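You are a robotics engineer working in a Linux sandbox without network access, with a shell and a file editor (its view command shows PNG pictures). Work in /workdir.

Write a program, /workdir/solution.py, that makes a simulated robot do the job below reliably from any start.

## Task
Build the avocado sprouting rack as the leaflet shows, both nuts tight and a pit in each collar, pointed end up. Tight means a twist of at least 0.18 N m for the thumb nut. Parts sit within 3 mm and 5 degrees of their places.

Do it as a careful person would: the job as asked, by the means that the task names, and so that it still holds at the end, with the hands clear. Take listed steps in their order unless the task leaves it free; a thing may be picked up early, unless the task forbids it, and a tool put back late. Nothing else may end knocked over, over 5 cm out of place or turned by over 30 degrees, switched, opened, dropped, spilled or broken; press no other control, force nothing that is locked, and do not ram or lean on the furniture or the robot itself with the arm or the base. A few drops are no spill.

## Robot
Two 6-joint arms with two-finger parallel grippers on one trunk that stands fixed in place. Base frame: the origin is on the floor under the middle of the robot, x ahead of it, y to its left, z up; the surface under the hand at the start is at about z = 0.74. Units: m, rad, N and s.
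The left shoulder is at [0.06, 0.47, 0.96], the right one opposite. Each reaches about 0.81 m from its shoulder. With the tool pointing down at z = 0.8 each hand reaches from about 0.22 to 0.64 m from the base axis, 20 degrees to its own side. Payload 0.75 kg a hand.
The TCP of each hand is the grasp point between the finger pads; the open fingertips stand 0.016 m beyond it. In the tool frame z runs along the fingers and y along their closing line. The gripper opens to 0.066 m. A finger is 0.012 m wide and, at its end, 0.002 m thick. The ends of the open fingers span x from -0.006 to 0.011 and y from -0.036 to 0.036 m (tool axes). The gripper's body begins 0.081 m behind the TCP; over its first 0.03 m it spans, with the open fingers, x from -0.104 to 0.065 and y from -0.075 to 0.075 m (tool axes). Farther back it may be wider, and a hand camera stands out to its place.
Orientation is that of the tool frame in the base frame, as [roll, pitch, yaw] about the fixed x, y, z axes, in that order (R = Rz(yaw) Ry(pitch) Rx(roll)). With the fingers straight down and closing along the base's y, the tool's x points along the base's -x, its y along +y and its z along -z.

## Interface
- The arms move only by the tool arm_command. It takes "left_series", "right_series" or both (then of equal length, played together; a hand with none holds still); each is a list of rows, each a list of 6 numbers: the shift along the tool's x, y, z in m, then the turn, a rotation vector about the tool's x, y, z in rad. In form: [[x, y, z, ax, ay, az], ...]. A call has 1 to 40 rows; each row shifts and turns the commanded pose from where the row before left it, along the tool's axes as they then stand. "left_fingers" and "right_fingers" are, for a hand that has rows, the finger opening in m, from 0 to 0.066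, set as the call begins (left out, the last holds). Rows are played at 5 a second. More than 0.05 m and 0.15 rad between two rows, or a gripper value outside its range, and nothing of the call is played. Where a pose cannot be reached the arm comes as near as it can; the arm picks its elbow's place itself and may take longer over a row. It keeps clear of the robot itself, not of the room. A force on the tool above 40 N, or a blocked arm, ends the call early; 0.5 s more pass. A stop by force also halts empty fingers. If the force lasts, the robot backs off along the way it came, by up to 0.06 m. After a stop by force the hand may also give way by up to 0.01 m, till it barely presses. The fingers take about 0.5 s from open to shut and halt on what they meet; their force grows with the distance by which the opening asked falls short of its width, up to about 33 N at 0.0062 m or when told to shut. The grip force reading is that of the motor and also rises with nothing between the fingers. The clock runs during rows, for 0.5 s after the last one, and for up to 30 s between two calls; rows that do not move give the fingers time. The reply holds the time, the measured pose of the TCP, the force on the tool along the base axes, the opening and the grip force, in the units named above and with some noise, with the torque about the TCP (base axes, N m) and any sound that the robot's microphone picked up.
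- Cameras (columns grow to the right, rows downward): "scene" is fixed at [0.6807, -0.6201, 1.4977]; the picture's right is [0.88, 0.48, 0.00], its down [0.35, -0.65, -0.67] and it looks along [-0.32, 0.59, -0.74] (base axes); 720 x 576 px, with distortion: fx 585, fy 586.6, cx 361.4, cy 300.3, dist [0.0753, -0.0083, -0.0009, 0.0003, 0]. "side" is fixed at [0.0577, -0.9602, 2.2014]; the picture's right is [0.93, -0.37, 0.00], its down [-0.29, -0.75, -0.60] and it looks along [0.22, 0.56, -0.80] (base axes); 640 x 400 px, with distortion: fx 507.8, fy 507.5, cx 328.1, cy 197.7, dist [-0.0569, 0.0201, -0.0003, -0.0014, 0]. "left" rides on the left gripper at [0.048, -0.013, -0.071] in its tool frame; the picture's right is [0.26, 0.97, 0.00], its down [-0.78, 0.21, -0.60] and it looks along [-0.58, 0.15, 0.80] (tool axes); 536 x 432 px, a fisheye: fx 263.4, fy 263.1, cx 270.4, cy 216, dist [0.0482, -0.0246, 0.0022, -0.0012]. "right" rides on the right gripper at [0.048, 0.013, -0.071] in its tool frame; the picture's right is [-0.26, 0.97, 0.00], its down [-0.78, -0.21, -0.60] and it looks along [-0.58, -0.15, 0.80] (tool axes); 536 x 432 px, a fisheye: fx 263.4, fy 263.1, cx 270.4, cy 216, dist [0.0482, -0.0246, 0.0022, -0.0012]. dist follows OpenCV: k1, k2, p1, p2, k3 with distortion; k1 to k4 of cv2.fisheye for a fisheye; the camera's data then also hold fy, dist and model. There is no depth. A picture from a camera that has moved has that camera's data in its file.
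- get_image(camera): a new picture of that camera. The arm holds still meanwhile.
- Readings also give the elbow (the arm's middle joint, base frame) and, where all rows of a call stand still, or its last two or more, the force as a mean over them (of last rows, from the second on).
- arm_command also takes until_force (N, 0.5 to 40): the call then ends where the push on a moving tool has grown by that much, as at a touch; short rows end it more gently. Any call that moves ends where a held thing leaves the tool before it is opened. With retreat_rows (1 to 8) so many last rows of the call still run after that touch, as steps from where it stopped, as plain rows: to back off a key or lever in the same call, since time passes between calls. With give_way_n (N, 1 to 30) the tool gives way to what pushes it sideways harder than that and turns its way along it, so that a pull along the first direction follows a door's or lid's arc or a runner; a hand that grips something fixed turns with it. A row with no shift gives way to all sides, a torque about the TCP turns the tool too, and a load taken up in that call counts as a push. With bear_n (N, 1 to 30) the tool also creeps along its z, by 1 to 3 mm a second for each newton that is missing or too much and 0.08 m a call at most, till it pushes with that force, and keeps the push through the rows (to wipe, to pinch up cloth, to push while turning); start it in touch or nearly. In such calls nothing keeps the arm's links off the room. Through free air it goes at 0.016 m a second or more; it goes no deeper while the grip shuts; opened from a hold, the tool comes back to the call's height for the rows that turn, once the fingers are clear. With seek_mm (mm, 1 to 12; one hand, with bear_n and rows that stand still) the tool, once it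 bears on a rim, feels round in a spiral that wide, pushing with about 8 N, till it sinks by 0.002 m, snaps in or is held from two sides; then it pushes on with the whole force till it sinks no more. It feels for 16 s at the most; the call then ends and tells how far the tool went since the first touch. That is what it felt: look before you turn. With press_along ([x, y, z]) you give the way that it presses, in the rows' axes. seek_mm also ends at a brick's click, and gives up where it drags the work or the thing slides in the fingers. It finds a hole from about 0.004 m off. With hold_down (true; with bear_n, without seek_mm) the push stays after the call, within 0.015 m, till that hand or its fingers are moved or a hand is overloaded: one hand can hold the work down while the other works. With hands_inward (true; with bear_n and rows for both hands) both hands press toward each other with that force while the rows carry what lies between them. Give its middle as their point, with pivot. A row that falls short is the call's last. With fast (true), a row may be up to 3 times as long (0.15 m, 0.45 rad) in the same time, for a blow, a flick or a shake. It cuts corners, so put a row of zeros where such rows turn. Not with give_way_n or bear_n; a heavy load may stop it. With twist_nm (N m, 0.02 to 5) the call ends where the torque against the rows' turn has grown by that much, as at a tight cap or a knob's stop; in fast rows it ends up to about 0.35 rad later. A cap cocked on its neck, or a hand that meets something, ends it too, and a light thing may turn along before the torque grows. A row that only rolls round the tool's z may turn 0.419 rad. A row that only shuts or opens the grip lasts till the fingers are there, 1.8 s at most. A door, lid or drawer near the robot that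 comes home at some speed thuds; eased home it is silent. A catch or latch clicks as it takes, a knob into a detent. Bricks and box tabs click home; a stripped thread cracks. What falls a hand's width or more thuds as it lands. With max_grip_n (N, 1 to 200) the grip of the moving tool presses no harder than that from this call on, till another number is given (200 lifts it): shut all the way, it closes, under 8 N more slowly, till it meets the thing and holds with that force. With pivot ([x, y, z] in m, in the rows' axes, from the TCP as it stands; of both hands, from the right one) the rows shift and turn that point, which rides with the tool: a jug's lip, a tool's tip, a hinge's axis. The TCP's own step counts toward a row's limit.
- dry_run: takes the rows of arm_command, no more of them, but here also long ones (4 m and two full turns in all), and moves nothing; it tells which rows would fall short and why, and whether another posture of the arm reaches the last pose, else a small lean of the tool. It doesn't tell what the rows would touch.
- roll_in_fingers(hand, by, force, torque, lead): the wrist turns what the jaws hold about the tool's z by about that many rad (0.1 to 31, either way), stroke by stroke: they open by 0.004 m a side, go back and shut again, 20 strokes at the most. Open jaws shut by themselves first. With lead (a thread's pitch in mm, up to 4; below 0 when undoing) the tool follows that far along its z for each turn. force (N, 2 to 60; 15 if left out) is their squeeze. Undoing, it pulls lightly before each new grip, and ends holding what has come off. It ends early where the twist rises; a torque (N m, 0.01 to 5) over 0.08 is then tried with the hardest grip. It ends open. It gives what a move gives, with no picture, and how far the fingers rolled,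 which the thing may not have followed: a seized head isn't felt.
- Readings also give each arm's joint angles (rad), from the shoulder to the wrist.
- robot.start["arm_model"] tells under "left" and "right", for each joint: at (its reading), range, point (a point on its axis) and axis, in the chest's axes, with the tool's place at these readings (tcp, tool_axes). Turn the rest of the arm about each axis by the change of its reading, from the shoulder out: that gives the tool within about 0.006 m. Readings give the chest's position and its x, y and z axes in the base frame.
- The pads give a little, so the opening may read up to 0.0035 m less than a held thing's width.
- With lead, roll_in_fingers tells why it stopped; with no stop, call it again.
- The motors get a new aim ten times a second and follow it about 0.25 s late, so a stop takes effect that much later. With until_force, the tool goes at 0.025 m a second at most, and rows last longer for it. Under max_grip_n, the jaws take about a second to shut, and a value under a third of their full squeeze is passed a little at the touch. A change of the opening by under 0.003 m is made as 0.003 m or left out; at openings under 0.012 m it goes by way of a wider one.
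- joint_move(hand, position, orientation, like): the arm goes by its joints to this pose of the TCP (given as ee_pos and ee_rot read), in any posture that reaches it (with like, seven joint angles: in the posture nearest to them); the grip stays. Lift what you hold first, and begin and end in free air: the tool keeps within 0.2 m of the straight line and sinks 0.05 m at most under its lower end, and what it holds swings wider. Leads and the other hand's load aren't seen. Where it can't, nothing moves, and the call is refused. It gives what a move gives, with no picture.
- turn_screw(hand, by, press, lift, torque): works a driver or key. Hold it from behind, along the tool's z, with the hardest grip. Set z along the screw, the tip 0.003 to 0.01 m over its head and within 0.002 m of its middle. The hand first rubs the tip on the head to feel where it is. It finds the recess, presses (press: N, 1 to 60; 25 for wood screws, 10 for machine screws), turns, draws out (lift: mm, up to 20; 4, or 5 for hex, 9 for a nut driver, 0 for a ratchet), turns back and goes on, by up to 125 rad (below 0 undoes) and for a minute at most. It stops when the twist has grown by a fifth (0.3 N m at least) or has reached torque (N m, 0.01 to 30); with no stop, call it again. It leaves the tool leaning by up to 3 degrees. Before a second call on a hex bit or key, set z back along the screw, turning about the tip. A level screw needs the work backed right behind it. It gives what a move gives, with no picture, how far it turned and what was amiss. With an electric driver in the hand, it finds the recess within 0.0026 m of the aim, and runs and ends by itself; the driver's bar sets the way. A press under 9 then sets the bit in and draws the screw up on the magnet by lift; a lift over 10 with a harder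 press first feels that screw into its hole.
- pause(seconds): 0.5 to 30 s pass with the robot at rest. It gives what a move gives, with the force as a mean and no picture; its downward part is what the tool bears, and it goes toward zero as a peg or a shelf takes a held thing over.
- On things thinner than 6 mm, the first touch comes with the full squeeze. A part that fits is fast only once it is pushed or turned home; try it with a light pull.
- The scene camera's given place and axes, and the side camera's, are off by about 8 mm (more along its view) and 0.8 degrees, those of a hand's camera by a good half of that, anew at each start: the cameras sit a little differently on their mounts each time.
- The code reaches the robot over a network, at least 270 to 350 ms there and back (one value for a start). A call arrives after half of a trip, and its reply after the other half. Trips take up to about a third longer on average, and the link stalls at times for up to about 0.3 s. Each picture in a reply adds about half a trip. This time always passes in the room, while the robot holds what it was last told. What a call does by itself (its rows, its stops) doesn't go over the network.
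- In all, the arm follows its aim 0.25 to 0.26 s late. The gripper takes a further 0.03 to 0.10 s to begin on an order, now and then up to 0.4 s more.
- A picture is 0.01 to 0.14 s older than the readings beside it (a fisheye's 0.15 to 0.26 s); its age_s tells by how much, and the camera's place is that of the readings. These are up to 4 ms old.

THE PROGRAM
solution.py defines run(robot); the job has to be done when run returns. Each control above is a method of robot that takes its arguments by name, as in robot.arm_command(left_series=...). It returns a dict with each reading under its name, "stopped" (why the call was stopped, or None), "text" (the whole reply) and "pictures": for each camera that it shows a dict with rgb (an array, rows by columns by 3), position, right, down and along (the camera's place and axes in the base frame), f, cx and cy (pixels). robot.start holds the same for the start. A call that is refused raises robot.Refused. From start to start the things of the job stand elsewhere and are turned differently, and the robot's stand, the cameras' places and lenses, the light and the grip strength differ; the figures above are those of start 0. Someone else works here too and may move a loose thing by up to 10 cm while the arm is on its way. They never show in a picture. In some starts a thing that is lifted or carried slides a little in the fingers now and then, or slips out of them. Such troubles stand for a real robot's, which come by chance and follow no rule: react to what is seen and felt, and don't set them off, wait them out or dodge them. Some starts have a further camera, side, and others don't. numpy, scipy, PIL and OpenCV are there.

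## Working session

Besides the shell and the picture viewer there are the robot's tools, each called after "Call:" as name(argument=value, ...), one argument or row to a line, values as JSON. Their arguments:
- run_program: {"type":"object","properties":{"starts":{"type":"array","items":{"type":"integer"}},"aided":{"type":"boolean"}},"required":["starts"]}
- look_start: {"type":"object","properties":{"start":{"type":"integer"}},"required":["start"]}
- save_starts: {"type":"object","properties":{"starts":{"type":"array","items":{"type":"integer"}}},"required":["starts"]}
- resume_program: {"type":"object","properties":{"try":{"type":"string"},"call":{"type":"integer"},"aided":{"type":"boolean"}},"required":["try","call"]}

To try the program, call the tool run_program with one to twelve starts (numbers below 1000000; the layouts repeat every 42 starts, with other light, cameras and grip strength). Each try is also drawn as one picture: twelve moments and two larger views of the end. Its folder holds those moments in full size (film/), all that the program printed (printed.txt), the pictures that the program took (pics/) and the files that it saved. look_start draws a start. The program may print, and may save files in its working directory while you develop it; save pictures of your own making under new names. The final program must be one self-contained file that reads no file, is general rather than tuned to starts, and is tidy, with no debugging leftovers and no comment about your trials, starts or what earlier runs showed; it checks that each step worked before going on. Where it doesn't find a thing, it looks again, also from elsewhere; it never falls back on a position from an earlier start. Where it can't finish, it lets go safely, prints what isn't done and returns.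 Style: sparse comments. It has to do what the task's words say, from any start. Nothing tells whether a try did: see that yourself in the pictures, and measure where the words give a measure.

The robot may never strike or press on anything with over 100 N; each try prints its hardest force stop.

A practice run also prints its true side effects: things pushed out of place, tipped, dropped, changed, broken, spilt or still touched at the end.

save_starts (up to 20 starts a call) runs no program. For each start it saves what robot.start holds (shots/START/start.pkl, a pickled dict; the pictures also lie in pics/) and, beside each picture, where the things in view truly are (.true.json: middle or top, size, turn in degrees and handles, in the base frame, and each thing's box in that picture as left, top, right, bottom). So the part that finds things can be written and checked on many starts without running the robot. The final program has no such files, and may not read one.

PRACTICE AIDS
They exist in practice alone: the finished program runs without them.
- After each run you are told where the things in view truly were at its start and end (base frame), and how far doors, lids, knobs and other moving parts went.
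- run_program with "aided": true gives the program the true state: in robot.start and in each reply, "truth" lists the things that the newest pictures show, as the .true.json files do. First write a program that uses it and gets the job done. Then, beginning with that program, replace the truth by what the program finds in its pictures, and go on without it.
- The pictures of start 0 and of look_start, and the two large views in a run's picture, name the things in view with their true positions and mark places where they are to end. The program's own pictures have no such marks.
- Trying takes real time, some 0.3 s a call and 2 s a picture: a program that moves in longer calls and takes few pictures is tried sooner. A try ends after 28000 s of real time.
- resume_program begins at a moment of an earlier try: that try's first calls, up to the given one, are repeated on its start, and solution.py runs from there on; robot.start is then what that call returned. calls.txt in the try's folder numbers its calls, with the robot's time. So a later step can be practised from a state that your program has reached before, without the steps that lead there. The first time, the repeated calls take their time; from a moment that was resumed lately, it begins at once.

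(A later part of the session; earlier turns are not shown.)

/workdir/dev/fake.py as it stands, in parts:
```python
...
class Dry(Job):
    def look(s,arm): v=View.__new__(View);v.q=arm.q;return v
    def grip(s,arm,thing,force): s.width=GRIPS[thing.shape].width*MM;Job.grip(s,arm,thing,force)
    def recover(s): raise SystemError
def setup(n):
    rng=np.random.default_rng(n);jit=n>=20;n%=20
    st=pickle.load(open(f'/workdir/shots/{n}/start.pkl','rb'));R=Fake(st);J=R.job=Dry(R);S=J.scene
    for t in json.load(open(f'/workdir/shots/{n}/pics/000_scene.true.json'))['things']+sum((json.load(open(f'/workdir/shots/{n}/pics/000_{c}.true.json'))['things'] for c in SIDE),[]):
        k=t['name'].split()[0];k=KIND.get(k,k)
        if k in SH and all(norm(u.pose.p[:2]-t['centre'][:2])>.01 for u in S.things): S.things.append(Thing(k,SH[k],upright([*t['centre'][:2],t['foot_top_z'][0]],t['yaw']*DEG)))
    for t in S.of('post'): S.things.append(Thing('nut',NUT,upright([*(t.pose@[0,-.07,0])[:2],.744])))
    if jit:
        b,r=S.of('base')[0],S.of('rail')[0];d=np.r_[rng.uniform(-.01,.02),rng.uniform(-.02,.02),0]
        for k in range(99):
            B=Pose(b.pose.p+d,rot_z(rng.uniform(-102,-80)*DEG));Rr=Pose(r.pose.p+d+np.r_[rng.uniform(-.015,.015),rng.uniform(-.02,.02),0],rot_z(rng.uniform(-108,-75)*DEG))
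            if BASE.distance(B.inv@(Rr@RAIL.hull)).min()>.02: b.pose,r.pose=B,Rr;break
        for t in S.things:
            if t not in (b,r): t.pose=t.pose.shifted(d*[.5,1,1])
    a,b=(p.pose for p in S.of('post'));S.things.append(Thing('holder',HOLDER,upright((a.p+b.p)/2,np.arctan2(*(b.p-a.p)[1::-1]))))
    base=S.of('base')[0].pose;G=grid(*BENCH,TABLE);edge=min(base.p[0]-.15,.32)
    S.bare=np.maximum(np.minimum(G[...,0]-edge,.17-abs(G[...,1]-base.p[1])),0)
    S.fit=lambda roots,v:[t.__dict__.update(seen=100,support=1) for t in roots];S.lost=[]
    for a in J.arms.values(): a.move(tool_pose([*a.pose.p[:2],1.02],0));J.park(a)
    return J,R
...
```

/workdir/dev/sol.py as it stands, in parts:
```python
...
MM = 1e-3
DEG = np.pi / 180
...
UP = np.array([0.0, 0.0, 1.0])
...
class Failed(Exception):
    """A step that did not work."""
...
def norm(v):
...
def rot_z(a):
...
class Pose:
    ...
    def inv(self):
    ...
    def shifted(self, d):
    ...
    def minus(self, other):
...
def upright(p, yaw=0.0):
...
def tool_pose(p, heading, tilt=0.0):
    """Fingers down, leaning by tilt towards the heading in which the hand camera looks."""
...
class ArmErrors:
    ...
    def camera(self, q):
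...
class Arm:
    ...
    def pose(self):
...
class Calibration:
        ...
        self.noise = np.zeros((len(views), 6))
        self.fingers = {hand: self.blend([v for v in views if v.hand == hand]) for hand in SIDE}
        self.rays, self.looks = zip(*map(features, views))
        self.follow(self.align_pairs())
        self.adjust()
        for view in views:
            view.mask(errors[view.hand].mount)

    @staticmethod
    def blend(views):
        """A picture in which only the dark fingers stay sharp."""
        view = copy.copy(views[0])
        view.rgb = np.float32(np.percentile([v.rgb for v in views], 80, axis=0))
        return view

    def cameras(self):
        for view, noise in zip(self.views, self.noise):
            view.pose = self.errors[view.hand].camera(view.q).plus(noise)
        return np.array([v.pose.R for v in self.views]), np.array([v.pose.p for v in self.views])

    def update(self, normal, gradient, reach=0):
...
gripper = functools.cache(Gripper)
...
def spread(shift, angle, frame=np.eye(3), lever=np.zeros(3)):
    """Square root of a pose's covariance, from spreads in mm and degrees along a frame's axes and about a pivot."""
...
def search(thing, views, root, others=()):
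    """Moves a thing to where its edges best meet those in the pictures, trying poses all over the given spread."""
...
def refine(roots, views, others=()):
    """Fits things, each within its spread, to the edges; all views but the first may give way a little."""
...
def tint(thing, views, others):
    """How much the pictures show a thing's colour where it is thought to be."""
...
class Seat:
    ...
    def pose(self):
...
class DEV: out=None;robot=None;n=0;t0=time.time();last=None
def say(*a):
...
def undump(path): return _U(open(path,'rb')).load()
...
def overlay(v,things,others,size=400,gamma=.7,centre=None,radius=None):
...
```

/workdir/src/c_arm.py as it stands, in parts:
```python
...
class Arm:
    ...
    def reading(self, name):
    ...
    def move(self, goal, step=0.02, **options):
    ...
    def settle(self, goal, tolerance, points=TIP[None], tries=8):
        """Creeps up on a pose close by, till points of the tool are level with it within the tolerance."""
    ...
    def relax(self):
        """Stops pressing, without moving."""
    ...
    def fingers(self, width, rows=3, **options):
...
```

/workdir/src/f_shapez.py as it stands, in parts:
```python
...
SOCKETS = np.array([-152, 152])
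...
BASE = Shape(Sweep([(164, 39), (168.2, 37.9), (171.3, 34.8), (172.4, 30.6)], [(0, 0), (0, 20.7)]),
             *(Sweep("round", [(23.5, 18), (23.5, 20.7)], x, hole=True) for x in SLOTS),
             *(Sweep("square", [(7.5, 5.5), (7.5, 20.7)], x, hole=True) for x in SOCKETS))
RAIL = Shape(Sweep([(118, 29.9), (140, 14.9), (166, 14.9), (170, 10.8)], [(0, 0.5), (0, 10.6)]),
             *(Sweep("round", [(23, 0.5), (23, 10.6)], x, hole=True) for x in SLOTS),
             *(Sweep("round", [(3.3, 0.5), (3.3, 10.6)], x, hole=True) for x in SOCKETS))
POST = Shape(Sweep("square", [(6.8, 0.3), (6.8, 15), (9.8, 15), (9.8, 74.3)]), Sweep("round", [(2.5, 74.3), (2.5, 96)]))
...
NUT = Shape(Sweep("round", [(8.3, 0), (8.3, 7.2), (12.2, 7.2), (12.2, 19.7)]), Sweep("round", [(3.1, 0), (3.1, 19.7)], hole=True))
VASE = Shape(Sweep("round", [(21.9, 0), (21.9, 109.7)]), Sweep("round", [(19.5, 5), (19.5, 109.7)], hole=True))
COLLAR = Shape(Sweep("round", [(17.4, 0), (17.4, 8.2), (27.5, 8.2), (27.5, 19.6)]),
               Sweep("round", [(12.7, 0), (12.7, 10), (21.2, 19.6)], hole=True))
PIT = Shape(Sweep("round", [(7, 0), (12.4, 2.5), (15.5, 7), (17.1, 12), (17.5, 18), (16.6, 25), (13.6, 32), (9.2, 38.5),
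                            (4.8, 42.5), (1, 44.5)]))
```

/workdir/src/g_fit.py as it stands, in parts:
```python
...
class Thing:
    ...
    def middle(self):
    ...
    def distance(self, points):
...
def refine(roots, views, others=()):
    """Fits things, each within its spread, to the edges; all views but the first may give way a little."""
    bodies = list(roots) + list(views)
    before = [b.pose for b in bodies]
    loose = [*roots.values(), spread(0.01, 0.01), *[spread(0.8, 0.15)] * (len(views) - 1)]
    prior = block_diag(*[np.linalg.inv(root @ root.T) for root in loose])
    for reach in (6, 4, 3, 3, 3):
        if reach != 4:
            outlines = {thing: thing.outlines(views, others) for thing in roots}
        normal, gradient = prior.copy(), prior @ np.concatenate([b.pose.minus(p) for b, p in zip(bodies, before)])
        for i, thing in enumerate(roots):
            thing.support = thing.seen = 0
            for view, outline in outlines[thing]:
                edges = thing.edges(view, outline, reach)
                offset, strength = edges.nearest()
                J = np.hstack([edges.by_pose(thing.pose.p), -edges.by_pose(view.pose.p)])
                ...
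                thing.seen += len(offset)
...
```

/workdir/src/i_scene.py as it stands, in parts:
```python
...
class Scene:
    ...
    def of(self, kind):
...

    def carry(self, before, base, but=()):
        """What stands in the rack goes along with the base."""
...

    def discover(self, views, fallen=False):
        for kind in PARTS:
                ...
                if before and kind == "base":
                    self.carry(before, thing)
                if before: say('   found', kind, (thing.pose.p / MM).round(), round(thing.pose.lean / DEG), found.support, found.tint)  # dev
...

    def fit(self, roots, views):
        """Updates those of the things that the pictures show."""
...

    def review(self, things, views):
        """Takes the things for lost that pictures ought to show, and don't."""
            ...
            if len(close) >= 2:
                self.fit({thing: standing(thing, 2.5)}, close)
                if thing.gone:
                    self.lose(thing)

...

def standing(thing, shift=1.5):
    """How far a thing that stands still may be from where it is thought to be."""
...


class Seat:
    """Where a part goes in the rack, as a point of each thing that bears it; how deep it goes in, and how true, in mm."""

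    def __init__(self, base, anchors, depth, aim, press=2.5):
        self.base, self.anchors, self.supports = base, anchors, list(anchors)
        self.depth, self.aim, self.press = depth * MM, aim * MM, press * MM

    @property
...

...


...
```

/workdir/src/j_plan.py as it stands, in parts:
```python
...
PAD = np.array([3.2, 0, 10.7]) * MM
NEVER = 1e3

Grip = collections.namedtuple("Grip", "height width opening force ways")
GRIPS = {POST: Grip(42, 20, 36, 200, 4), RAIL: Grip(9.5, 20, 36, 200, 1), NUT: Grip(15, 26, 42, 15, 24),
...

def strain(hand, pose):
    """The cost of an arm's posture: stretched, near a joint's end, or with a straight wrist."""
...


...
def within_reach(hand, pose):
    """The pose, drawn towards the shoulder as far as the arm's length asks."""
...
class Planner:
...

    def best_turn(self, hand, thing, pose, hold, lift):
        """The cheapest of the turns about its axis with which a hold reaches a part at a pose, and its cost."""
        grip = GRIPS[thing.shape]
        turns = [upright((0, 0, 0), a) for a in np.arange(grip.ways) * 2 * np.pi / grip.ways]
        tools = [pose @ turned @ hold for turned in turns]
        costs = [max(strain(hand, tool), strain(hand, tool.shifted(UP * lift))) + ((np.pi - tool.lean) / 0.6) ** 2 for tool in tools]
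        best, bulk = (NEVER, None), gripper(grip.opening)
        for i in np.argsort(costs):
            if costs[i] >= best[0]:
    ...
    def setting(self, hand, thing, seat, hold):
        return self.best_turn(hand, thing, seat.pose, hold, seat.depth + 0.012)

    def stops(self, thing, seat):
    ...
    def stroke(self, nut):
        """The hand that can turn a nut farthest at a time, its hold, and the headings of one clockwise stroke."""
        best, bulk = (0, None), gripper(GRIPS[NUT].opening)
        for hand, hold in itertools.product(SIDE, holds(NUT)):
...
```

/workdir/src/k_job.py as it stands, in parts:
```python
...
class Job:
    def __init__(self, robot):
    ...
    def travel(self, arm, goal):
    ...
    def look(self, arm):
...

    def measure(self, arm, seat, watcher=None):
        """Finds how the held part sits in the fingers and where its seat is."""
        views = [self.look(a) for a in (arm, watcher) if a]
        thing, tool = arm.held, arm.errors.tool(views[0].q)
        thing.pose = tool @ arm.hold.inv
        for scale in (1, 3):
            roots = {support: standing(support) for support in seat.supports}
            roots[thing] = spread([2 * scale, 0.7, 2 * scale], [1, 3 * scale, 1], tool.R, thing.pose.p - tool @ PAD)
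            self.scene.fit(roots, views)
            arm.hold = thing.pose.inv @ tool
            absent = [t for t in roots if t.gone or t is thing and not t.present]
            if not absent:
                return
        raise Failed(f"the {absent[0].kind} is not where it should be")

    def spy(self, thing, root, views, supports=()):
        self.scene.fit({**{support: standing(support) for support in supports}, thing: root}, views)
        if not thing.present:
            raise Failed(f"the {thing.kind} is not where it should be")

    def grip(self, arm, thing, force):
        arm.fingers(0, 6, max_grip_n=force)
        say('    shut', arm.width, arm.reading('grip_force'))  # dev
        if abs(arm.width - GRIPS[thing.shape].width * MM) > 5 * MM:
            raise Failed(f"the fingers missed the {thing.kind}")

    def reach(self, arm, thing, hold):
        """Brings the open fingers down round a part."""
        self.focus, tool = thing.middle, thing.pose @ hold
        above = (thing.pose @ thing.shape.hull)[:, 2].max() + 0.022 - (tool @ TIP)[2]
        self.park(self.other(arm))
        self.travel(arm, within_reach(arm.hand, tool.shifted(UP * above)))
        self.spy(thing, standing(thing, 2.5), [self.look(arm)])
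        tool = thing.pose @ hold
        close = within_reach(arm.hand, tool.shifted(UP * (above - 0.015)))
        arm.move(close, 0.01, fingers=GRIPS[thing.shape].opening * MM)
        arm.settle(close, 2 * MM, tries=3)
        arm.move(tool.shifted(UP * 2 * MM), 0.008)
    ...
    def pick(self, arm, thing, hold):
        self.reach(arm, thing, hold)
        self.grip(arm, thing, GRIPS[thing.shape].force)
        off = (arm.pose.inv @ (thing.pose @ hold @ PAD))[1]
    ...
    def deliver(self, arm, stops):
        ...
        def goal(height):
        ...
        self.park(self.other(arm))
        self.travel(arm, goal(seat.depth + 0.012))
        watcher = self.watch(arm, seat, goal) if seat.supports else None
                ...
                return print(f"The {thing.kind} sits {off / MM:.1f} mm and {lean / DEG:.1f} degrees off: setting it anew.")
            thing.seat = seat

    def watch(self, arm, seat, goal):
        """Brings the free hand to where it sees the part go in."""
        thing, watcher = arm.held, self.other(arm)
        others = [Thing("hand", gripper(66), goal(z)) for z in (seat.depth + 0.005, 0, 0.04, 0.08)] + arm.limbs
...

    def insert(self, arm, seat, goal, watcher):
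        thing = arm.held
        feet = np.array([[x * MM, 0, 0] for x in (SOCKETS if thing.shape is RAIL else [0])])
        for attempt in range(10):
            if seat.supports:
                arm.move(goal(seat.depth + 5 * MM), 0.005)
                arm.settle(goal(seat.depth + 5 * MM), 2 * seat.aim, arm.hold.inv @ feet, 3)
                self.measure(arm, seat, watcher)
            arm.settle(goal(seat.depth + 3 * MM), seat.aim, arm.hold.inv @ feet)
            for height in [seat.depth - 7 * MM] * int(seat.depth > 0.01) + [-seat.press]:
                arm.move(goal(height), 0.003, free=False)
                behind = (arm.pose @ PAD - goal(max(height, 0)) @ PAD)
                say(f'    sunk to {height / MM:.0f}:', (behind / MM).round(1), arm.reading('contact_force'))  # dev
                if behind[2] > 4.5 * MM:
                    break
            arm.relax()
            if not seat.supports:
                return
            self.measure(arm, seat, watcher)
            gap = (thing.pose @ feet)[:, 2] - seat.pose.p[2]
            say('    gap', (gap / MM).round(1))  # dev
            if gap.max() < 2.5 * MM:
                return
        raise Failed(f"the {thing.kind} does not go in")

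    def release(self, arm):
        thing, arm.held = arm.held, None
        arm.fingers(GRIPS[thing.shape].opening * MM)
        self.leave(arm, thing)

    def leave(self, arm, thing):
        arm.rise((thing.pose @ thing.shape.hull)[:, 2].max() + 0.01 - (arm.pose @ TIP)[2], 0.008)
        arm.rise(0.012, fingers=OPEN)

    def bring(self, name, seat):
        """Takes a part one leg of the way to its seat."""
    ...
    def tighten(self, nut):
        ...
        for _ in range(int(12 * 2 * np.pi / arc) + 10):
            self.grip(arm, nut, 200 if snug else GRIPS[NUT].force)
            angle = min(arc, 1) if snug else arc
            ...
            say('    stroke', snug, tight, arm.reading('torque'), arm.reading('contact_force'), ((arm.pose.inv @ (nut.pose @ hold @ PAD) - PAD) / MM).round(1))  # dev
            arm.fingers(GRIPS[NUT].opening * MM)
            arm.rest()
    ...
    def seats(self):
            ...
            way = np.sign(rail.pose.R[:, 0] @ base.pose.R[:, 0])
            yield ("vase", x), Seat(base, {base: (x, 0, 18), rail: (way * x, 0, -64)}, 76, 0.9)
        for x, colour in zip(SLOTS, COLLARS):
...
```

View /workdir/tmp/a.png

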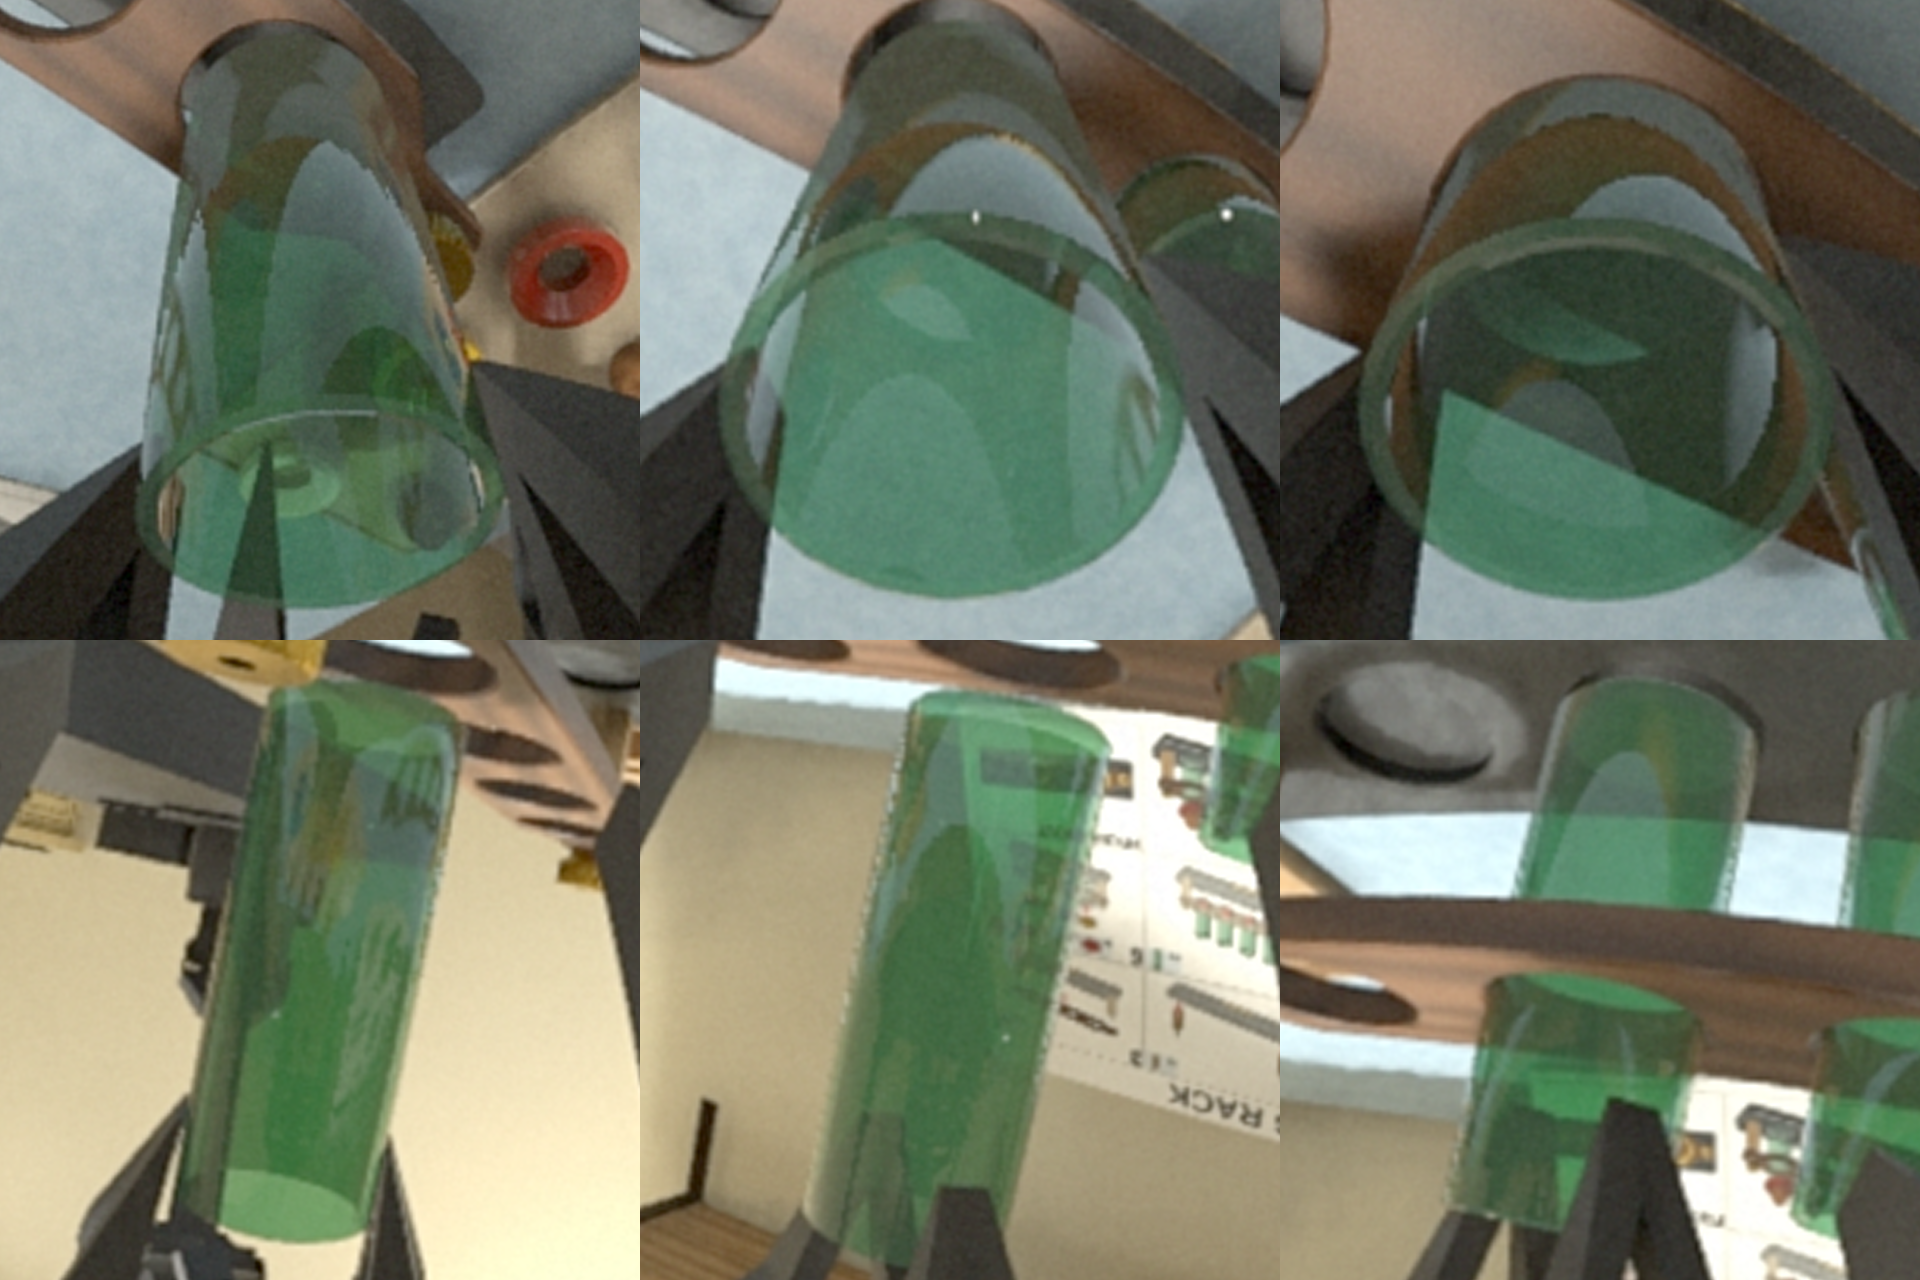

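```bash
cd /workdir/dev; cat > z2.py <<'E'
from offl import *
import sol,glob,os
def loadfit(run,n):
    roots,before,W,things=undump(f'/workdir/runs/{run}/ov/{n}.pkl')
    for v in W: v.rgb=v.rgb.astype(np.float32)
    return roots,before,W,things
if __name__=='__main__':
  for run in sys.argv[1:]:
    for n in sorted(int(os.path.basename(f)[:-4]) for f in glob.glob(f'/workdir/runs/{run}/ov/*.pkl')):
        roots,before,W,things=loadfit(run,n)
        if len(W)!=2 or W[0].hand==W[1].hand: continue
        job=undump(sorted(glob.glob(f'/workdir/runs/{run}/ck/*.pkl'))[0])
        t=list(roots)[-1];out=[]
        big=[x for x in things if x.kind=='base' or x.kind=='rail' and x.seat]
        for v in W:
            v.pose=job.arms[v.hand].errors.camera(v.q)
        keep={x:x.pose for x in big}
        for v in W:
            for x in big:
                x.pose=keep[x];root=spread(3,.4);search(x,[v],root,things);refine({x:root},[v],things)
                c=keep[x].inv@t.pose.p
                out.append(f'{x.kind[0]} {x.support:.2f}/{x.seen:3d} '+' '.join(f'{a:4.1f}' for a in (x.pose@c-t.pose.p)/MM));x.pose=keep[x]
        print(n,t.kind,' | '.join(out))
E
OMP_NUM_THREADS=1 python3 z2.py 027_start1 > ../tmp/z1.txt & OMP_NUM_THREADS=1 python3 z2.py 027_start2 > ../tmp/z2.txt; wait; cat ../tmp/z1.txt ../tmp/z2.txt
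```

```text
83 post b 0.64/227 -0.4  0.2 -0.2 | b 0.63/201 -0.5 -2.2 -0.7
89 post b 0.56/217 -0.2  0.7 -0.3 | b 0.62/191 -0.7 -1.7 -0.2
101 post b 0.62/195 -0.1  2.0 -0.8 | b 0.56/168 -0.5 -1.1 -0.1
106 post b 0.75/174  0.0  0.5 -0.5 | b 0.61/166 -0.4 -2.6 -1.0
120 post b 0.56/224  0.1 -0.2 -0.7 | b 0.56/250  0.7  1.8 -0.2
124 post b 0.53/225  0.0  0.0 -0.3 | b 0.53/247  0.8  1.6 -0.3
130 post b 0.58/227  0.2 -0.2 -0.8 | b 0.52/243  0.8  1.9  0.3
134 post b 0.55/226  0.1 -0.2 -0.6 | b 0.52/245  0.9  1.7  0.3
142 post b 0.57/221  0.1 -0.0  0.5 | b 0.50/240  0.8  2.1  0.2
147 post b 0.68/221  0.5  0.0 -1.5 | b 0.54/241  0.3  1.5  0.0
159 rail b 0.62/153  0.0 -1.0 -0.1 | b 0.60/211  1.9  0.2 -0.8
164 rail b 0.63/153 -0.2 -1.2 -0.1 | b 0.57/208  1.8 -0.0 -0.7
170 rail b 0.59/160 -0.3 -0.5 -0.1 | b 0.50/177  1.4  0.0 -0.7
175 rail b 0.64/162 -0.3 -0.6  0.1 | b 0.48/175  1.6  0.3 -0.5
189 nut b 0.71/137 -0.4  0.2  0.4 | r 0.85/234  0.6  0.9 -0.5 | b 0.67/128  0.7  1.8 -1.1 | r 0.50/159  1.6  2.2 -0.9
193 nut b 0.72/134 -0.1 -0.2  1.1 | r 0.84/233  0.6  1.0 -0.4 | b 0.61/110  0.5  1.6 -1.4 | r 0.48/147  1.5  2.5 -0.9
205 nut b 0.70/136  0.1 -0.1  0.7 | r 0.81/228  1.5  1.3 -0.2 | b 0.63/103  0.4  0.1 -0.8 | r 0.40/162  1.7  3.2 -0.3
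210 nut b 0.77/117  0.0  0.5 -0.1 | r 0.87/217  0.6  1.1 -0.2 | b 0.64/111  0.4  1.4 -1.2 | r 0.73/165  1.2  2.9 -0.8
288 nut b 0.69/144 -1.2 -0.9 -0.3 | r 0.72/224 -0.3 -0.3 -0.7 | b 0.68/110  0.3 -1.4 -2.7 | r 0.75/234  0.1  2.6 -0.3
292 nut b 0.65/152 -1.5 -0.2  0.3 | r 0.75/225 -0.3 -0.5 -0.4 | b 0.64/110  0.7 -1.7 -3.0 | r 0.77/234 -0.1  2.7 -0.4
298 nut b 0.62/151 -0.8 -1.0  0.1 | r 0.76/219  0.6 -0.4 -0.4 | b 0.63/109  1.4 -2.4 -3.0 | r 0.79/231  0.8  2.6 -0.3
303 nut b 0.59/173 -1.3 -0.2 -0.6 | r 0.75/227  0.5 -0.6 -0.3 | b 0.65/110  1.4 -2.3 -3.1 | r 0.77/233  1.0  2.5 -0.3
400 vase b 0.78/102 -0.5 -1.2  1.3 | r 0.66/165 -0.6 -0.1  0.4 | b 0.54/190 -1.7 -0.7 -2.8 | r 0.72/181  0.0  2.1 -0.3
403 vase b 0.84/104 -0.2  0.9 -1.6 | r 0.66/169 -0.5 -0.3  0.6 | b 0.53/187 -1.7 -1.3 -3.3 | r 0.71/164  0.1  1.9 -0.6
416 vase b 0.70/114  0.2  0.2 -0.5 | r 0.85/189  0.1  0.1  0.1 | b 0.59/141 -1.3 -0.7 -2.7 | r 0.67/130  0.4  2.5 -0.1
421 vase b 0.79/101  0.0 -0.5  0.3 | r 0.85/175  0.2  0.0  0.1 | b 0.59/148 -1.3 -0.8 -3.2 | r 0.69/153  0.4  2.3 -0.5
434 vase b 0.71/104 -0.9 -0.4 -1.2 | r 0.65/180  0.0 -0.4  0.1 | b 0.59/215 -5.2  0.9  0.7 | r 0.73/217 -2.0  1.7  0.8
437 vase b 0.70/102 -1.0 -0.4 -1.1 | r 0.64/189  0.3 -0.2 -0.3 | b 0.59/215 -4.7  0.9  0.2 | r 0.76/184 -1.6  1.8  0.4
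444 vase b 0.64/127  0.1  0.0 -1.0 | r 0.80/199  0.3  0.0 -0.0 | b 0.58/194 -3.3  0.2  0.6 | r 0.72/185 -2.2  1.5  1.2
449 vase b 0.65/102  0.0 -0.2 -0.8 | r 0.73/199 -0.3  0.2  0.3 | b 0.58/191 -3.4  0.9  0.7 | r 0.66/187 -2.4  2.1  1.6
463 vase b 0.74/124 -0.5 -0.1  1.9 | r 0.52/191  0.6 -1.1 -1.4 | b 0.54/190 -3.1  1.3 -0.2 | r 0.78/186 -2.8  2.2  0.8
467 vase b 0.77/ 98 -0.4  0.4  0.3 | r 0.62/189  0.1 -0.6 -0.2 | b 0.56/187 -2.8  2.1  0.4 | r 0.77/181 -2.5  2.2  2.0
475 vase b 0.76/ 94 -0.0 -0.2  0.5 | r 0.70/205  0.6 -0.2 -0.2 | b 0.52/165 -1.5  1.7  1.2 | r 0.73/175 -3.1  2.5  1.7
479 vase b 0.77/ 97 -0.2  0.5  0.7 | r 0.59/183  0.5 -1.3 -2.0 | b 0.56/190 -2.5  1.6  0.6 | r 0.75/178 -2.1  1.6  0.6
486 vase b 0.79/ 97 -0.2  0.5  0.9 | r 0.56/185  0.1 -0.6 -0.9 | b 0.54/191 -2.2  1.5  0.6 | r 0.76/170 -2.7  3.1  1.2
489 vase b 0.77/103 -0.1  0.3  0.7 | r 0.60/187  0.3 -0.7 -1.0 | b 0.56/190 -2.4  1.5  0.6 | r 0.73/179 -3.3  2.7  1.4
502 vase b 0.79/ 85  0.0 -0.1  0.6 | r 0.65/181  0.4 -0.4 -0.3 | b 0.53/167 -1.5  2.0  1.1 | r 0.76/178 -2.4  2.4  1.4
519 vase b 0.75/ 54  0.1 -1.4  0.6 | r 0.59/ 86 -0.0 -0.8 -0.8 | b 0.55/187 -1.4  0.6  0.3 | r 0.73/189 -1.0  1.1  0.6
538 vase b 0.81/ 92 -0.6 -0.8  0.7 | r 0.59/149  0.3 -0.7 -1.2 | b 0.54/190 -2.9  1.1 -0.8 | r 0.73/195 -2.4  1.2  0.9
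556 vase b 0.80/ 95 -0.2 -0.6  0.5 | r 0.57/147  0.5 -0.8 -1.6 | b 0.57/186 -3.1  1.2 -0.1 | r 0.74/194 -2.3  1.2  1.0
99 post b 0.55/232  0.2 -0.2  0.6 | b 0.48/248 -3.0 -2.8  1.9
105 post b 0.54/233  0.1 -0.2  0.8 | b 0.49/245 -3.5 -2.5  2.4
113 post b 0.52/221  1.4 -0.1  0.8 | b 0.50/240 -2.6 -2.7  1.7
118 post b 0.70/221  0.1  0.1 -0.3 | b 0.48/240 -3.8 -2.8  1.2
131 post b 0.56/225  0.1 -0.2 -0.9 | b 0.49/248 -1.3 -0.3  0.3
137 post b 0.58/216 -0.0  0.1  0.0 | b 0.51/246 -1.4 -0.4  0.3
150 post b 0.57/211 -0.0  0.1  1.0 | b 0.48/239 -1.8 -0.6 -0.1
155 post b 0.62/208  0.1  0.1 -0.3 | b 0.49/239 -1.2 -0.4 -0.1
168 rail b 0.65/234 -1.6  0.1  0.3 | b 0.61/217  2.4  1.6 -3.2
172 rail b 0.58/186 -0.9  1.4  0.4 | b 0.59/217  2.3  1.4 -2.9
184 rail b 0.55/138  0.1  1.2 -0.1 | b 0.51/175  1.7  0.8 -2.2
189 rail b 0.61/135  1.0  0.9 -0.7 | b 0.54/178  1.5  1.1 -2.4
226 nut b 0.58/155  1.5  1.1 -1.0 | r 0.71/206 -0.2 -0.3 -0.2 | b 0.71/204  0.5 -0.2 -0.3 | r 0.87/239 -0.8 -1.5  0.7
232 nut b 0.60/150  1.1  1.2 -1.6 | r 0.72/209 -0.2 -0.2 -0.2 | b 0.71/203  0.6 -0.2 -0.7 | r 0.86/240 -0.9 -1.5  0.6
239 nut b 0.62/150  1.6  0.8 -0.9 | r 0.74/216  0.3  0.1 -0.2 | b 0.71/210 -0.5 -0.3 -0.4 | r 0.86/234 -1.0 -1.3  0.7
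244 nut b 0.60/163  2.2  1.0 -1.4 | r 0.73/220  1.4 -0.1 -0.4 | b 0.71/197  0.7 -0.2 -0.3 | r 0.86/237  0.1 -1.0  0.8
336 nut b 0.78/158 -1.3 -2.2 -0.7 | r 0.73/193 -0.7 -0.3 -0.3 | b 0.75/ 57 -1.7 -0.1  2.1 | r 0.75/233 -2.1  1.2  0.6
342 nut b 0.69/159 -1.7 -1.4 -1.2 | r 0.76/189 -0.6 -0.0 -0.2 | b 0.73/ 54 -2.0  0.4  2.2 | r 0.73/233 -1.9  1.4  0.6
354 nut b 0.66/159 -1.7 -1.5 -1.0 | r 0.76/169  2.7  0.0  0.7 | b 0.81/ 52 -0.9 -1.9  0.6 | r 0.80/234  1.1  1.5  1.6
358 nut b 0.72/160 -1.8 -1.5 -1.0 | r 0.76/185  0.3 -0.0  0.1 | b 0.71/ 53 -1.4 -0.1  1.6 | r 0.73/233 -1.1  1.3  1.1
370 nut b 0.69/162 -2.0 -1.9 -1.4 | r 0.76/170  1.7 -0.1  0.5 | b 0.78/ 52 -0.9 -1.4  0.3 | r 0.76/232  0.6  1.7  1.1
375 nut b 0.61/164 -0.7 -1.2 -1.2 | r 0.80/213  1.1 -0.1 -0.1 | b 0.65/ 48 -1.0  1.2  0.0 | r 0.74/232 -0.3  1.5  0.7
419 nut b 0.72/158 -1.1 -1.9 -0.9 | r 0.68/189  1.1 -0.6 -0.4 | b 0.76/ 55 -0.7 -2.3 -0.8 | r 0.77/231 -0.5  0.8  0.2
422 nut b 0.63/163 -1.5 -1.3 -1.0 | r 0.77/173  0.7 -0.7 -0.7 | b 0.72/ 55 -0.7  1.0 -0.4 | r 0.73/232 -0.6  0.9  0.3
426 nut b 0.61/172 -1.4 -1.1 -0.5 | r 0.77/153  0.8 -0.5 -0.6 | b 0.77/ 57 -0.9 -1.8 -0.6 | r 0.77/231 -0.3  0.8  0.1
431 nut b 0.63/163 -0.9 -0.6 -1.4 | r 0.77/216  0.6 -0.6 -0.4 | b 0.73/ 49 -0.2  1.5 -0.2 | r 0.77/233 -0.5  0.8  0.1
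463 nut b 0.65/195 -1.8  0.5 -0.0 | r 0.82/240 -0.6 -0.1 -0.0 | b 0.63/164  0.2 -0.1 -0.2 | r 0.78/238  0.4 -0.8 -0.6
```

```bash
cd /workdir; python3 - <<'E'
def sub(p,old,new,n=1):
    s=open(p).read();assert s.count(old)>=1,(p,old);assert n!=1 or s.count(old)==1,(p,old,s.count(old));open(p,'w').write(s.replace(old,new))
def between(p,a,b,new):
    s=open(p).read();i=s.index(a);j=s.index(b,i);open(p,'w').write(s[:i]+new+s[j:])
sub('src/f_shapez.py','[(23.5, 18), (23.5, 20.7)]','[(23.5, 16), (23.5, 20.7)]')
sub('src/f_shapez.py','[(19.5, 5), (19.5, 109.7)]','[(19.8, 5), (19.8, 109.7)]')
sub('src/g_fit.py','*[spread(0.8, 0.15)] * (len(views) - 1)]','*[spread(1.5, 0.25)] * (len(views) - 1)]')
between('src/i_scene.py','    def carry(','    def discover(','''    def carry(self, change):
        """Moves the base along with all that stands in it."""
        for thing in self.things:
            if thing.seat or thing.kind == "base":
                thing.pose = change @ thing.pose

''')
sub('src/i_scene.py','self.carry(before, thing)','self.carry(thing.pose @ before.inv)')
between('src/i_scene.py','    def fit(','    def review(','''    def align(self, views):
        """Shifts the rack to where the first view shows it, and the other views till they agree."""
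        frame = ([rail for rail in self.of("rail") if rail.seat] + self.of("base"))[0]
        for view in views:
            before, root = frame.pose, spread([2.5, 2.5, 1.5], [0.02, 0.02, 0.6]) if view is views[0] else spread(3, 0.4)
            search(frame, [view], root, self.things)
            refine({frame: root}, [view], self.things)
            change, frame.pose = frame.pose @ before.inv, before
            say(f'      align {frame.support:.2f}/{frame.seen}', ((change @ before.p - before.p) / MM).round(1))  # dev
            if frame.seen >= 40 and frame.support > 0.38:
                if view is views[0]:
                    self.carry(change)
                else:
                    view.pose = change.inv @ view.pose
        return views

    def fit(self, roots, views):
        """Updates those of the things that the pictures show."""
        before, views = {thing: thing.pose for thing in roots}, [copy.copy(view) for view in views]
        for thing, root in roots.items():
            search(thing, views, root, self.things)
        refine(roots, views, self.things)
        for thing in roots:
            thing.tint = tint(thing, views, self.things)
        show(roots, before, views, self.things)  # dev
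        for thing in roots:
            if not thing.present:
                thing.pose = before[thing]

''')
sub('src/i_scene.py','''                self.fit({thing: standing(thing, 2.5)}, close)
''','''                if thing.seat or thing.kind == "base":
                    self.align(close)
                self.fit({thing: standing(thing)}, close)
''')
between('src/i_scene.py','def standing(','class Seat:','''def standing(thing):
    """How far a thing that stands still may be from where it is thought to be."""
    if thing.shape in (BASE, RAIL):
        return spread([1.2, 1.2, 0.1], [0.02, 0.02, 0.4]) if thing.seat or thing.shape is BASE else spread([2.5, 2.5, 0.7], [0.1, 0.1, 0.8])
    if thing.seat:
        return spread([0.8, 0.8, 0.1], [0.3, 0.3, 1], lever=-UP * thing.shape.height)
    return spread([2.5, 2.5, 0.7], [0.3, 0.3, 1.5])


''')
sub('src/i_scene.py','''    def __init__(self, base, anchors, depth, aim, press=2.5):
        self.base, self.anchors, self.supports = base, anchors, list(anchors)
        self.depth, self.aim, self.press = depth * MM, aim * MM, press * MM
''','''    def __init__(self, base, anchors, depth, aim, press=2.5):
        self.base, self.anchors, self.supports = base, anchors, list(anchors)
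        self.depth, self.aim, self.press = depth * MM, aim * MM, press * MM
''')
# holds with their own widths
between('src/j_plan.py','Grip = collections','def strain(','''Grip = collections.namedtuple("Grip", "height force ways")
GRIPS = {POST: Grip(42, 200, 4), RAIL: Grip(9.5, 200, 1), NUT: Grip(15, 15, 24), VASE: Grip(96, 15, 24),
         COLLAR: Grip(17, 15, 24), PIT: Grip(22, 15, 24)}


def holds(shape):
    """Tool poses in a part's frame, one of each kind that its symmetry tells apart."""
    places = itertools.product((-146, -66, 0, 66, 146), (-90, 90)) if shape is RAIL else [(0, 0)]
    return [tool_pose(np.array([x, 0, GRIPS[shape].height]) * MM, heading * DEG, tilt * DEG) @ Pose(-PAD)
            for x, heading in places for tilt in (0, 10, 20, 25, 30, 35, 40, 45, 50)]


def span(shape, hold):
    """A part's width between the pads."""
    across = np.arange(-33, 33.1, 0.5) * MM
    return np.ptp(across[shape.distance(hold @ (PAD + across[:, None] * [0, 1, 0]), holes=shape is RAIL) < 0.5 * MM])


def opening(width):
    return min(round(width / MM) + 16, 66) * MM


''')
sub('src/j_plan.py','''        best, bulk = (NEVER, None), gripper(grip.opening)
''','''        best, bulk = (NEVER, None), gripper(round(opening(width) / MM))
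''')
sub('src/j_plan.py','''    def best_turn(self, hand, thing, pose, hold, lift):
        """The cheapest of the turns about its axis with which a hold reaches a part at a pose, and its cost."""
        grip = GRIPS[thing.shape]
''','''    def best_turn(self, hand, thing, pose, hold, lift):
        """The cheapest of the turns about its axis with which a hold reaches a part at a pose, and its cost."""
        grip, width = GRIPS[thing.shape], self.width(thing, hold)
''')
sub('src/j_plan.py','''    def best_turn(''','''    @staticmethod
    def width(thing, hold):
        return span(thing.shape, hold)

    def best_turn(''')
sub('src/j_plan.py','''self.width(thing, hold)''','''span(thing.shape, hold)''')
sub('src/j_plan.py','''    @staticmethod
    def width(thing, hold):
        return span(thing.shape, hold)

''','')
sub('src/j_plan.py','''        return self.best_turn(hand, thing, seat.pose, hold, seat.depth + 0.012)
''','''        cost, turned = self.best_turn(hand, thing, seat.pose, hold, seat.depth + 0.012)
        return cost + (norm(hold @ PAD * [1, 1, 0]) / 0.08) ** 2 * bool(seat.supports), turned
''')
sub('src/j_plan.py','gripper(GRIPS[NUT].opening)','gripper(round(NUT_OPENING / MM))')
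sub('src/j_plan.py','NEVER = 1e3\n','NEVER = 1e3\nNUT_OPENING = 0.042\n')
sub('src/j_plan.py','''    return np.ptp(across[shape.distance(hold @ (PAD + across[:, None] * [0, 1, 0]), holes=shape is RAIL) < 0.5 * MM])
''','''    distance = shape.distance(hold @ (PAD + across[:, None] * [0, 1, 0]), holes=shape is RAIL)
    return np.ptp(across[distance < max(distance.min(), 0) + 0.3 * MM])
''')
p='src/k_job.py'
between(p,'    def measure(','    def reach(','''    def measure(self, arm, seat, watcher=None):
        """Finds how the held part sits in the fingers and where its seat is."""
        views = [self.look(a) for a in (arm, watcher) if a]
        thing, tool, best = arm.held, arm.errors.tool(views[0].q), (0, None)
        thing.pose = tool @ arm.hold.inv
        if seat.supports:
            self.scene.align(views)
        for scale in (1, 2.5, 6):
            thing.pose = tool @ arm.hold.inv
            roots = {support: standing(support) for support in seat.supports}
            roots[thing] = spread([1.5 * scale, 0.6, 1.5 * scale], [0.8, 2 * scale, 0.8], tool.R, thing.pose.p - tool @ PAD)
            self.scene.fit(roots, views)
            if thing.present and thing.support > best[0] + 0.04:
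                best = thing.support, thing.pose
            if best[0] > 0.56:
                break
        absent = [thing] * (best[1] is None) + [support for support in seat.supports if support.gone]
        if absent:
            raise Failed(f"the {absent[0].kind} is not where it should be")
        thing.pose, arm.hold = best[1], best[1].inv @ tool

    def spy(self, thing, root, views, supports=()):
        if supports or thing.seat:
            self.scene.align(views)
        self.scene.fit({**{support: standing(support) for support in supports}, thing: root}, views)
        if not thing.present:
            raise Failed(f"the {thing.kind} is not where it should be")

    def grip(self, arm, thing, hold, force):
        arm.fingers(0, 6, max_grip_n=force)
        say('    shut', arm.width, arm.reading('grip_force'))  # dev
        if abs(arm.width - span(thing.shape, hold)) > 5 * MM:
            raise Failed(f"the fingers missed the {thing.kind}")

''')
sub(p,'self.spy(thing, standing(thing, 2.5), [self.look(arm)])','self.spy(thing, standing(thing), [self.look(arm)])')
sub(p,'fingers=GRIPS[thing.shape].opening * MM)\n        arm.settle','fingers=opening(span(thing.shape, hold)))\n        arm.settle')
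sub(p,'self.grip(arm, thing, GRIPS[thing.shape].force)','self.grip(arm, thing, hold, GRIPS[thing.shape].force)')
sub(p,'self.grip(arm, nut, 200','self.grip(arm, nut, hold, 200')
sub(p,'arm.fingers(GRIPS[NUT].opening * MM)','arm.fingers(NUT_OPENING)')
sub(p,'arm.fingers(GRIPS[thing.shape].opening * MM)\n        self.leave','arm.fingers(opening(arm.width))\n        self.leave')
sub(p,'self.travel(arm, goal(seat.depth + 0.012))','self.travel(arm, within_reach(arm.hand, goal(max(seat.depth + 0.012, 0.036 * bool(seat.supports)))))')
sub(p,'''            thing.seat = seat

''','''            thing.seat = seat
            if thing.shape is not PIT:
                thing.pose = upright([*thing.middle[:2], seat.pose.p[2]], thing.pose.yaw)

''')
between(p,'    def insert(','    def release(','''    def insert(self, arm, seat, goal, watcher):
        """Lowers the held part; where it catches, lifts it a little, looks, and aims anew."""
        thing, level = arm.held, seat.depth
        feet = np.array([[x * MM, 0, 0] for x in (SOCKETS if thing.shape is RAIL else [0])])
        for attempt in range(12):
            if seat.supports:
                arm.move(goal(level + 5 * MM), 0.005)
                arm.settle(goal(level + 5 * MM), 2 * seat.aim, arm.hold.inv @ feet, 3)
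                self.measure(arm, seat, watcher)
            astray = rot_z(2.4 * attempt)[:, 0] * seat.aim * (attempt > 1)
            arm.settle(goal(level + 3 * MM).shifted(astray), seat.aim, arm.hold.inv @ feet)
            self.sink(arm, goal(0).shifted(astray), level, seat.press)
            if not seat.supports:
                return
            self.measure(arm, seat, watcher)
            gap = (thing.pose @ feet)[:, 2].max() - seat.pose.p[2]
            say('    gap', ((thing.pose @ feet - seat.pose @ (feet * np.sign(thing.pose.R[:, 0] @ seat.pose.R[:, 0]))) / MM).round(1).ravel())  # dev
            if gap < np.clip(seat.depth / 3, 1.4 * MM, 2.5 * MM):
                return
            level = seat.depth if gap > seat.depth - 4 * MM else gap
        raise Failed(f"the {thing.kind} does not go in")

    def sink(self, arm, bottom, level, press):
        """Goes down by steps, till the part meets something."""
        calm = arm.reading("contact_force")[2]
        steps = sorted({h for h in (level - 5 * MM, level - 11 * MM, level - 17 * MM, min(level - 5 * MM, 6 * MM)) if h > 3 * MM})
        for height in steps[::-1] + [-press, -press - 2 * MM]:
            arm.move(bottom.shifted(UP * height), 0.003, free=False)
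            left, push = arm.pose @ PAD - bottom @ PAD, arm.reading("contact_force")[2] - calm
            say(f'    sunk to {height / MM:.0f}:', (left / MM).round(1), round(push, 1), arm.reading('contact_force'))  # dev
            if push > 5 or left[2] < 0.3 * MM:
                break
        arm.relax()

''')
sub(p,'{base: (x, 0, 18), rail: (way * x, 0, -64)}, 76','{base: (x, 0, 16), rail: (way * x, 0, -65.5)}, 77')
sub('dev/fake.py','def grip(s,arm,thing,force): s.width=GRIPS[thing.shape].width*MM;Job.grip(s,arm,thing,force)','def grip(s,arm,thing,hold,force): s.width=span(thing.shape,hold);Job.grip(s,arm,thing,hold,force)')
sub('dev/fake.py',';S.lost=[]',';S.lost=[];S.align=lambda v:v')
E
cat > dev/ed.py <<'E'
def sub(p,old,new,n=1):
    s=open(p).read();assert s.count(old)>=1,(p,old);assert n!=1 or s.count(old)==1,(p,old,s.count(old));open(p,'w').write(s.replace(old,new))
def between(p,a,b,new):
    s=open(p).read();i=s.index(a);j=s.index(b,i) if b else len(s);open(p,'w').write(s[:i]+new+s[j:])
E
python3 dev/build.py; cd dev; cat > z3.py <<'E'
from z2 import *
run=sys.argv[1];T=[]
for n in sys.argv[2:]:
    roots,before,W,things=loadfit(run,n)
    job=undump(sorted(glob.glob(f'/workdir/runs/{run}/ck/*.pkl'))[0]);S=job.scene;S.things=things
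    for v in W: v.pose=job.arms[v.hand].errors.camera(v.q)
    for t in roots: t.pose=before[t]
    for t in things:
        if t.seat and t.kind!='nut': t.pose=upright([*t.pose.p[:2],t.seat.pose.p[2]],t.pose.yaw)
    sol.DEV.out=sys.stdout
    S.align(W);t=list(roots)[-1];tool=job.arms[W[0].hand].errors.tool(W[0].q)
    R={s:standing(s) for s in roots};R[t]=spread([1.5,.6,1.5],[.8,2,.8],tool.R,t.pose.p-tool@PAD)
    def show(roots,before,views,things): T.extend(overlay(v,list(roots),things) for v in views)
    sol.show=show
    b={x:x.pose for x in R};S.fit(R,W)
    print(n,[(x.kind,round(x.support,2),x.seen,((x.middle-b[x]@x.shape.box.mean(0))/MM).round(1),(x.pose.minus(b[x])[3:]/DEG).round(1)) for x in R])
    if t.kind=='nut': print('   rel',(t.pose.p-list(R)[0].pose@[0,0,.093])/MM)
T+=[0*T[0]]*(-len(T)%4)
cv2.imwrite('/workdir/tmp/a.png',np.vstack([np.hstack(T[i:i+4]) for i in range(0,len(T),4)])[...,::-1])
E
python3 z3.py 027_start2 336 342 354 370; cp ../tmp/a.png ../tmp/b.png; python3 z3.py 027_start1 434 463 467 479;  python3 -c "
import cv2,numpy as np;cv2.imwrite('../tmp/a.png',np.vstack([cv2.imread('../tmp/b.png'),cv2.imread('../tmp/a.png')]))"
```

```text
      align 0.74/188 [-0.3 -0.3 -0.3]
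      align 0.74/232 [-0.5  1.4  0.6]
336 [('post', np.float64(0.71), 86, array([-0.3, -0.7,  0. ]), array([ 0. , -0.3,  0.5])), ('nut', np.float64(0.64), 167, array([0.6, 0.6, 0.1]), array([-1. ,  1.1, -0.6]))]
   rel [-0.58 -1.03 12.52]
      align 0.75/188 [-0.2 -0.  -0.6]
      align 0.72/233 [-0.6  1.4  0.5]
342 [('post', np.float64(0.7), 91, array([ 0.6,  0.3, -0. ]), array([ 0.3, -0.6, -0.5])), ('nut', np.float64(0.65), 169, array([ 0.1,  0. , -0. ]), array([ 0.1, -0.1,  0.1]))]
   rel [ 0.09  0.14 10.98]
      align 0.76/169 [ 1.3 -0.1 -0.2]
      align 0.80/234 [-0.6  1.5  0.5]
354 [('post', np.float64(0.74), 94, array([-1.2,  0.3, -0. ]), array([-0.1,  0.4,  0.3])), ('nut', np.float64(0.67), 168, array([-0.1, -0.1,  0.2]), array([-0.2, -0.1,  0.1]))]
   rel [-2.31 -1.83  5.1 ]
      align 0.75/169 [ 0.7 -0.2 -0.9]
      align 0.77/231 [-0.2  1.8  0.3]
370 [('post', np.float64(0.76), 95, array([-0.9,  0.3, -0. ]), array([-0.1,  0.1, -0.5])), ('nut', np.float64(0.66), 168, array([-0., -0.,  0.]), array([-0.3, -0.1,  0.3]))]
   rel [-1.47 -2.53  5.34]
      align 0.64/185 [ 0.1 -0.  -1. ]
      align 0.75/212 [-1.9  1.5  0.8]
434 [('base', np.float64(0.58), 312, array([ 0.6,  0.1, -0. ]), array([-0. , -0. ,  0.2])), ('rail', np.float64(0.69), 392, array([ 0.1, -0.2, -0. ]), array([-0.,  0., -0.])), ('vase', np.float64(0.52), 322, array([-0.3, -0.5,  0.1]), array([0. , 0.2, 0.8]))]
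      align 0.57/188 [-0.1 -0.3 -0.6]
      align 0.74/195 [-2.5  2.5  0.4]
463 [('base', np.float64(0.65), 301, array([ 0.2, -0.5,  0.1]), array([ 0. , -0. ,  0.2])), ('rail', np.float64(0.67), 371, array([ 0. , -0.1, -0. ]), array([ 0., -0., -0.])), ('vase', np.float64(0.55), 326, array([0.1, 0. , 0.1]), array([ 0. ,  0.1, -0.3]))]
      align 0.62/185 [ 0.6 -1.4 -2.7]
      align 0.75/184 [-2.9  2.9  2.2]
467 [('base', np.float64(0.64), 283, array([-0.9,  0.3,  0.1]), array([ 0. , -0. ,  0.2])), ('rail', np.float64(0.69), 365, array([ 0. , -0. , -0.1]), array([0., 0., 0.])), ('vase', np.float64(0.44), 334, array([-0.3, -0.5,  0.7]), array([0.9, 0.1, 0.3]))]
      align 0.58/182 [ 0.8 -1.5 -1.5]
      align 0.75/183 [-3.5  3.4  2.5]
479 [('base', np.float64(0.63), 278, array([-0.5,  0.3,  0.1]), array([ 0. ,  0. , -0.1])), ('rail', np.float64(0.67), 357, array([-0.1, -0. , -0.1]), array([-0. ,  0. ,  0.1])), ('vase', np.float64(0.42), 323, array([-0.7, -0.8,  0.6]), array([-0. ,  0.5, -0.3]))]
```

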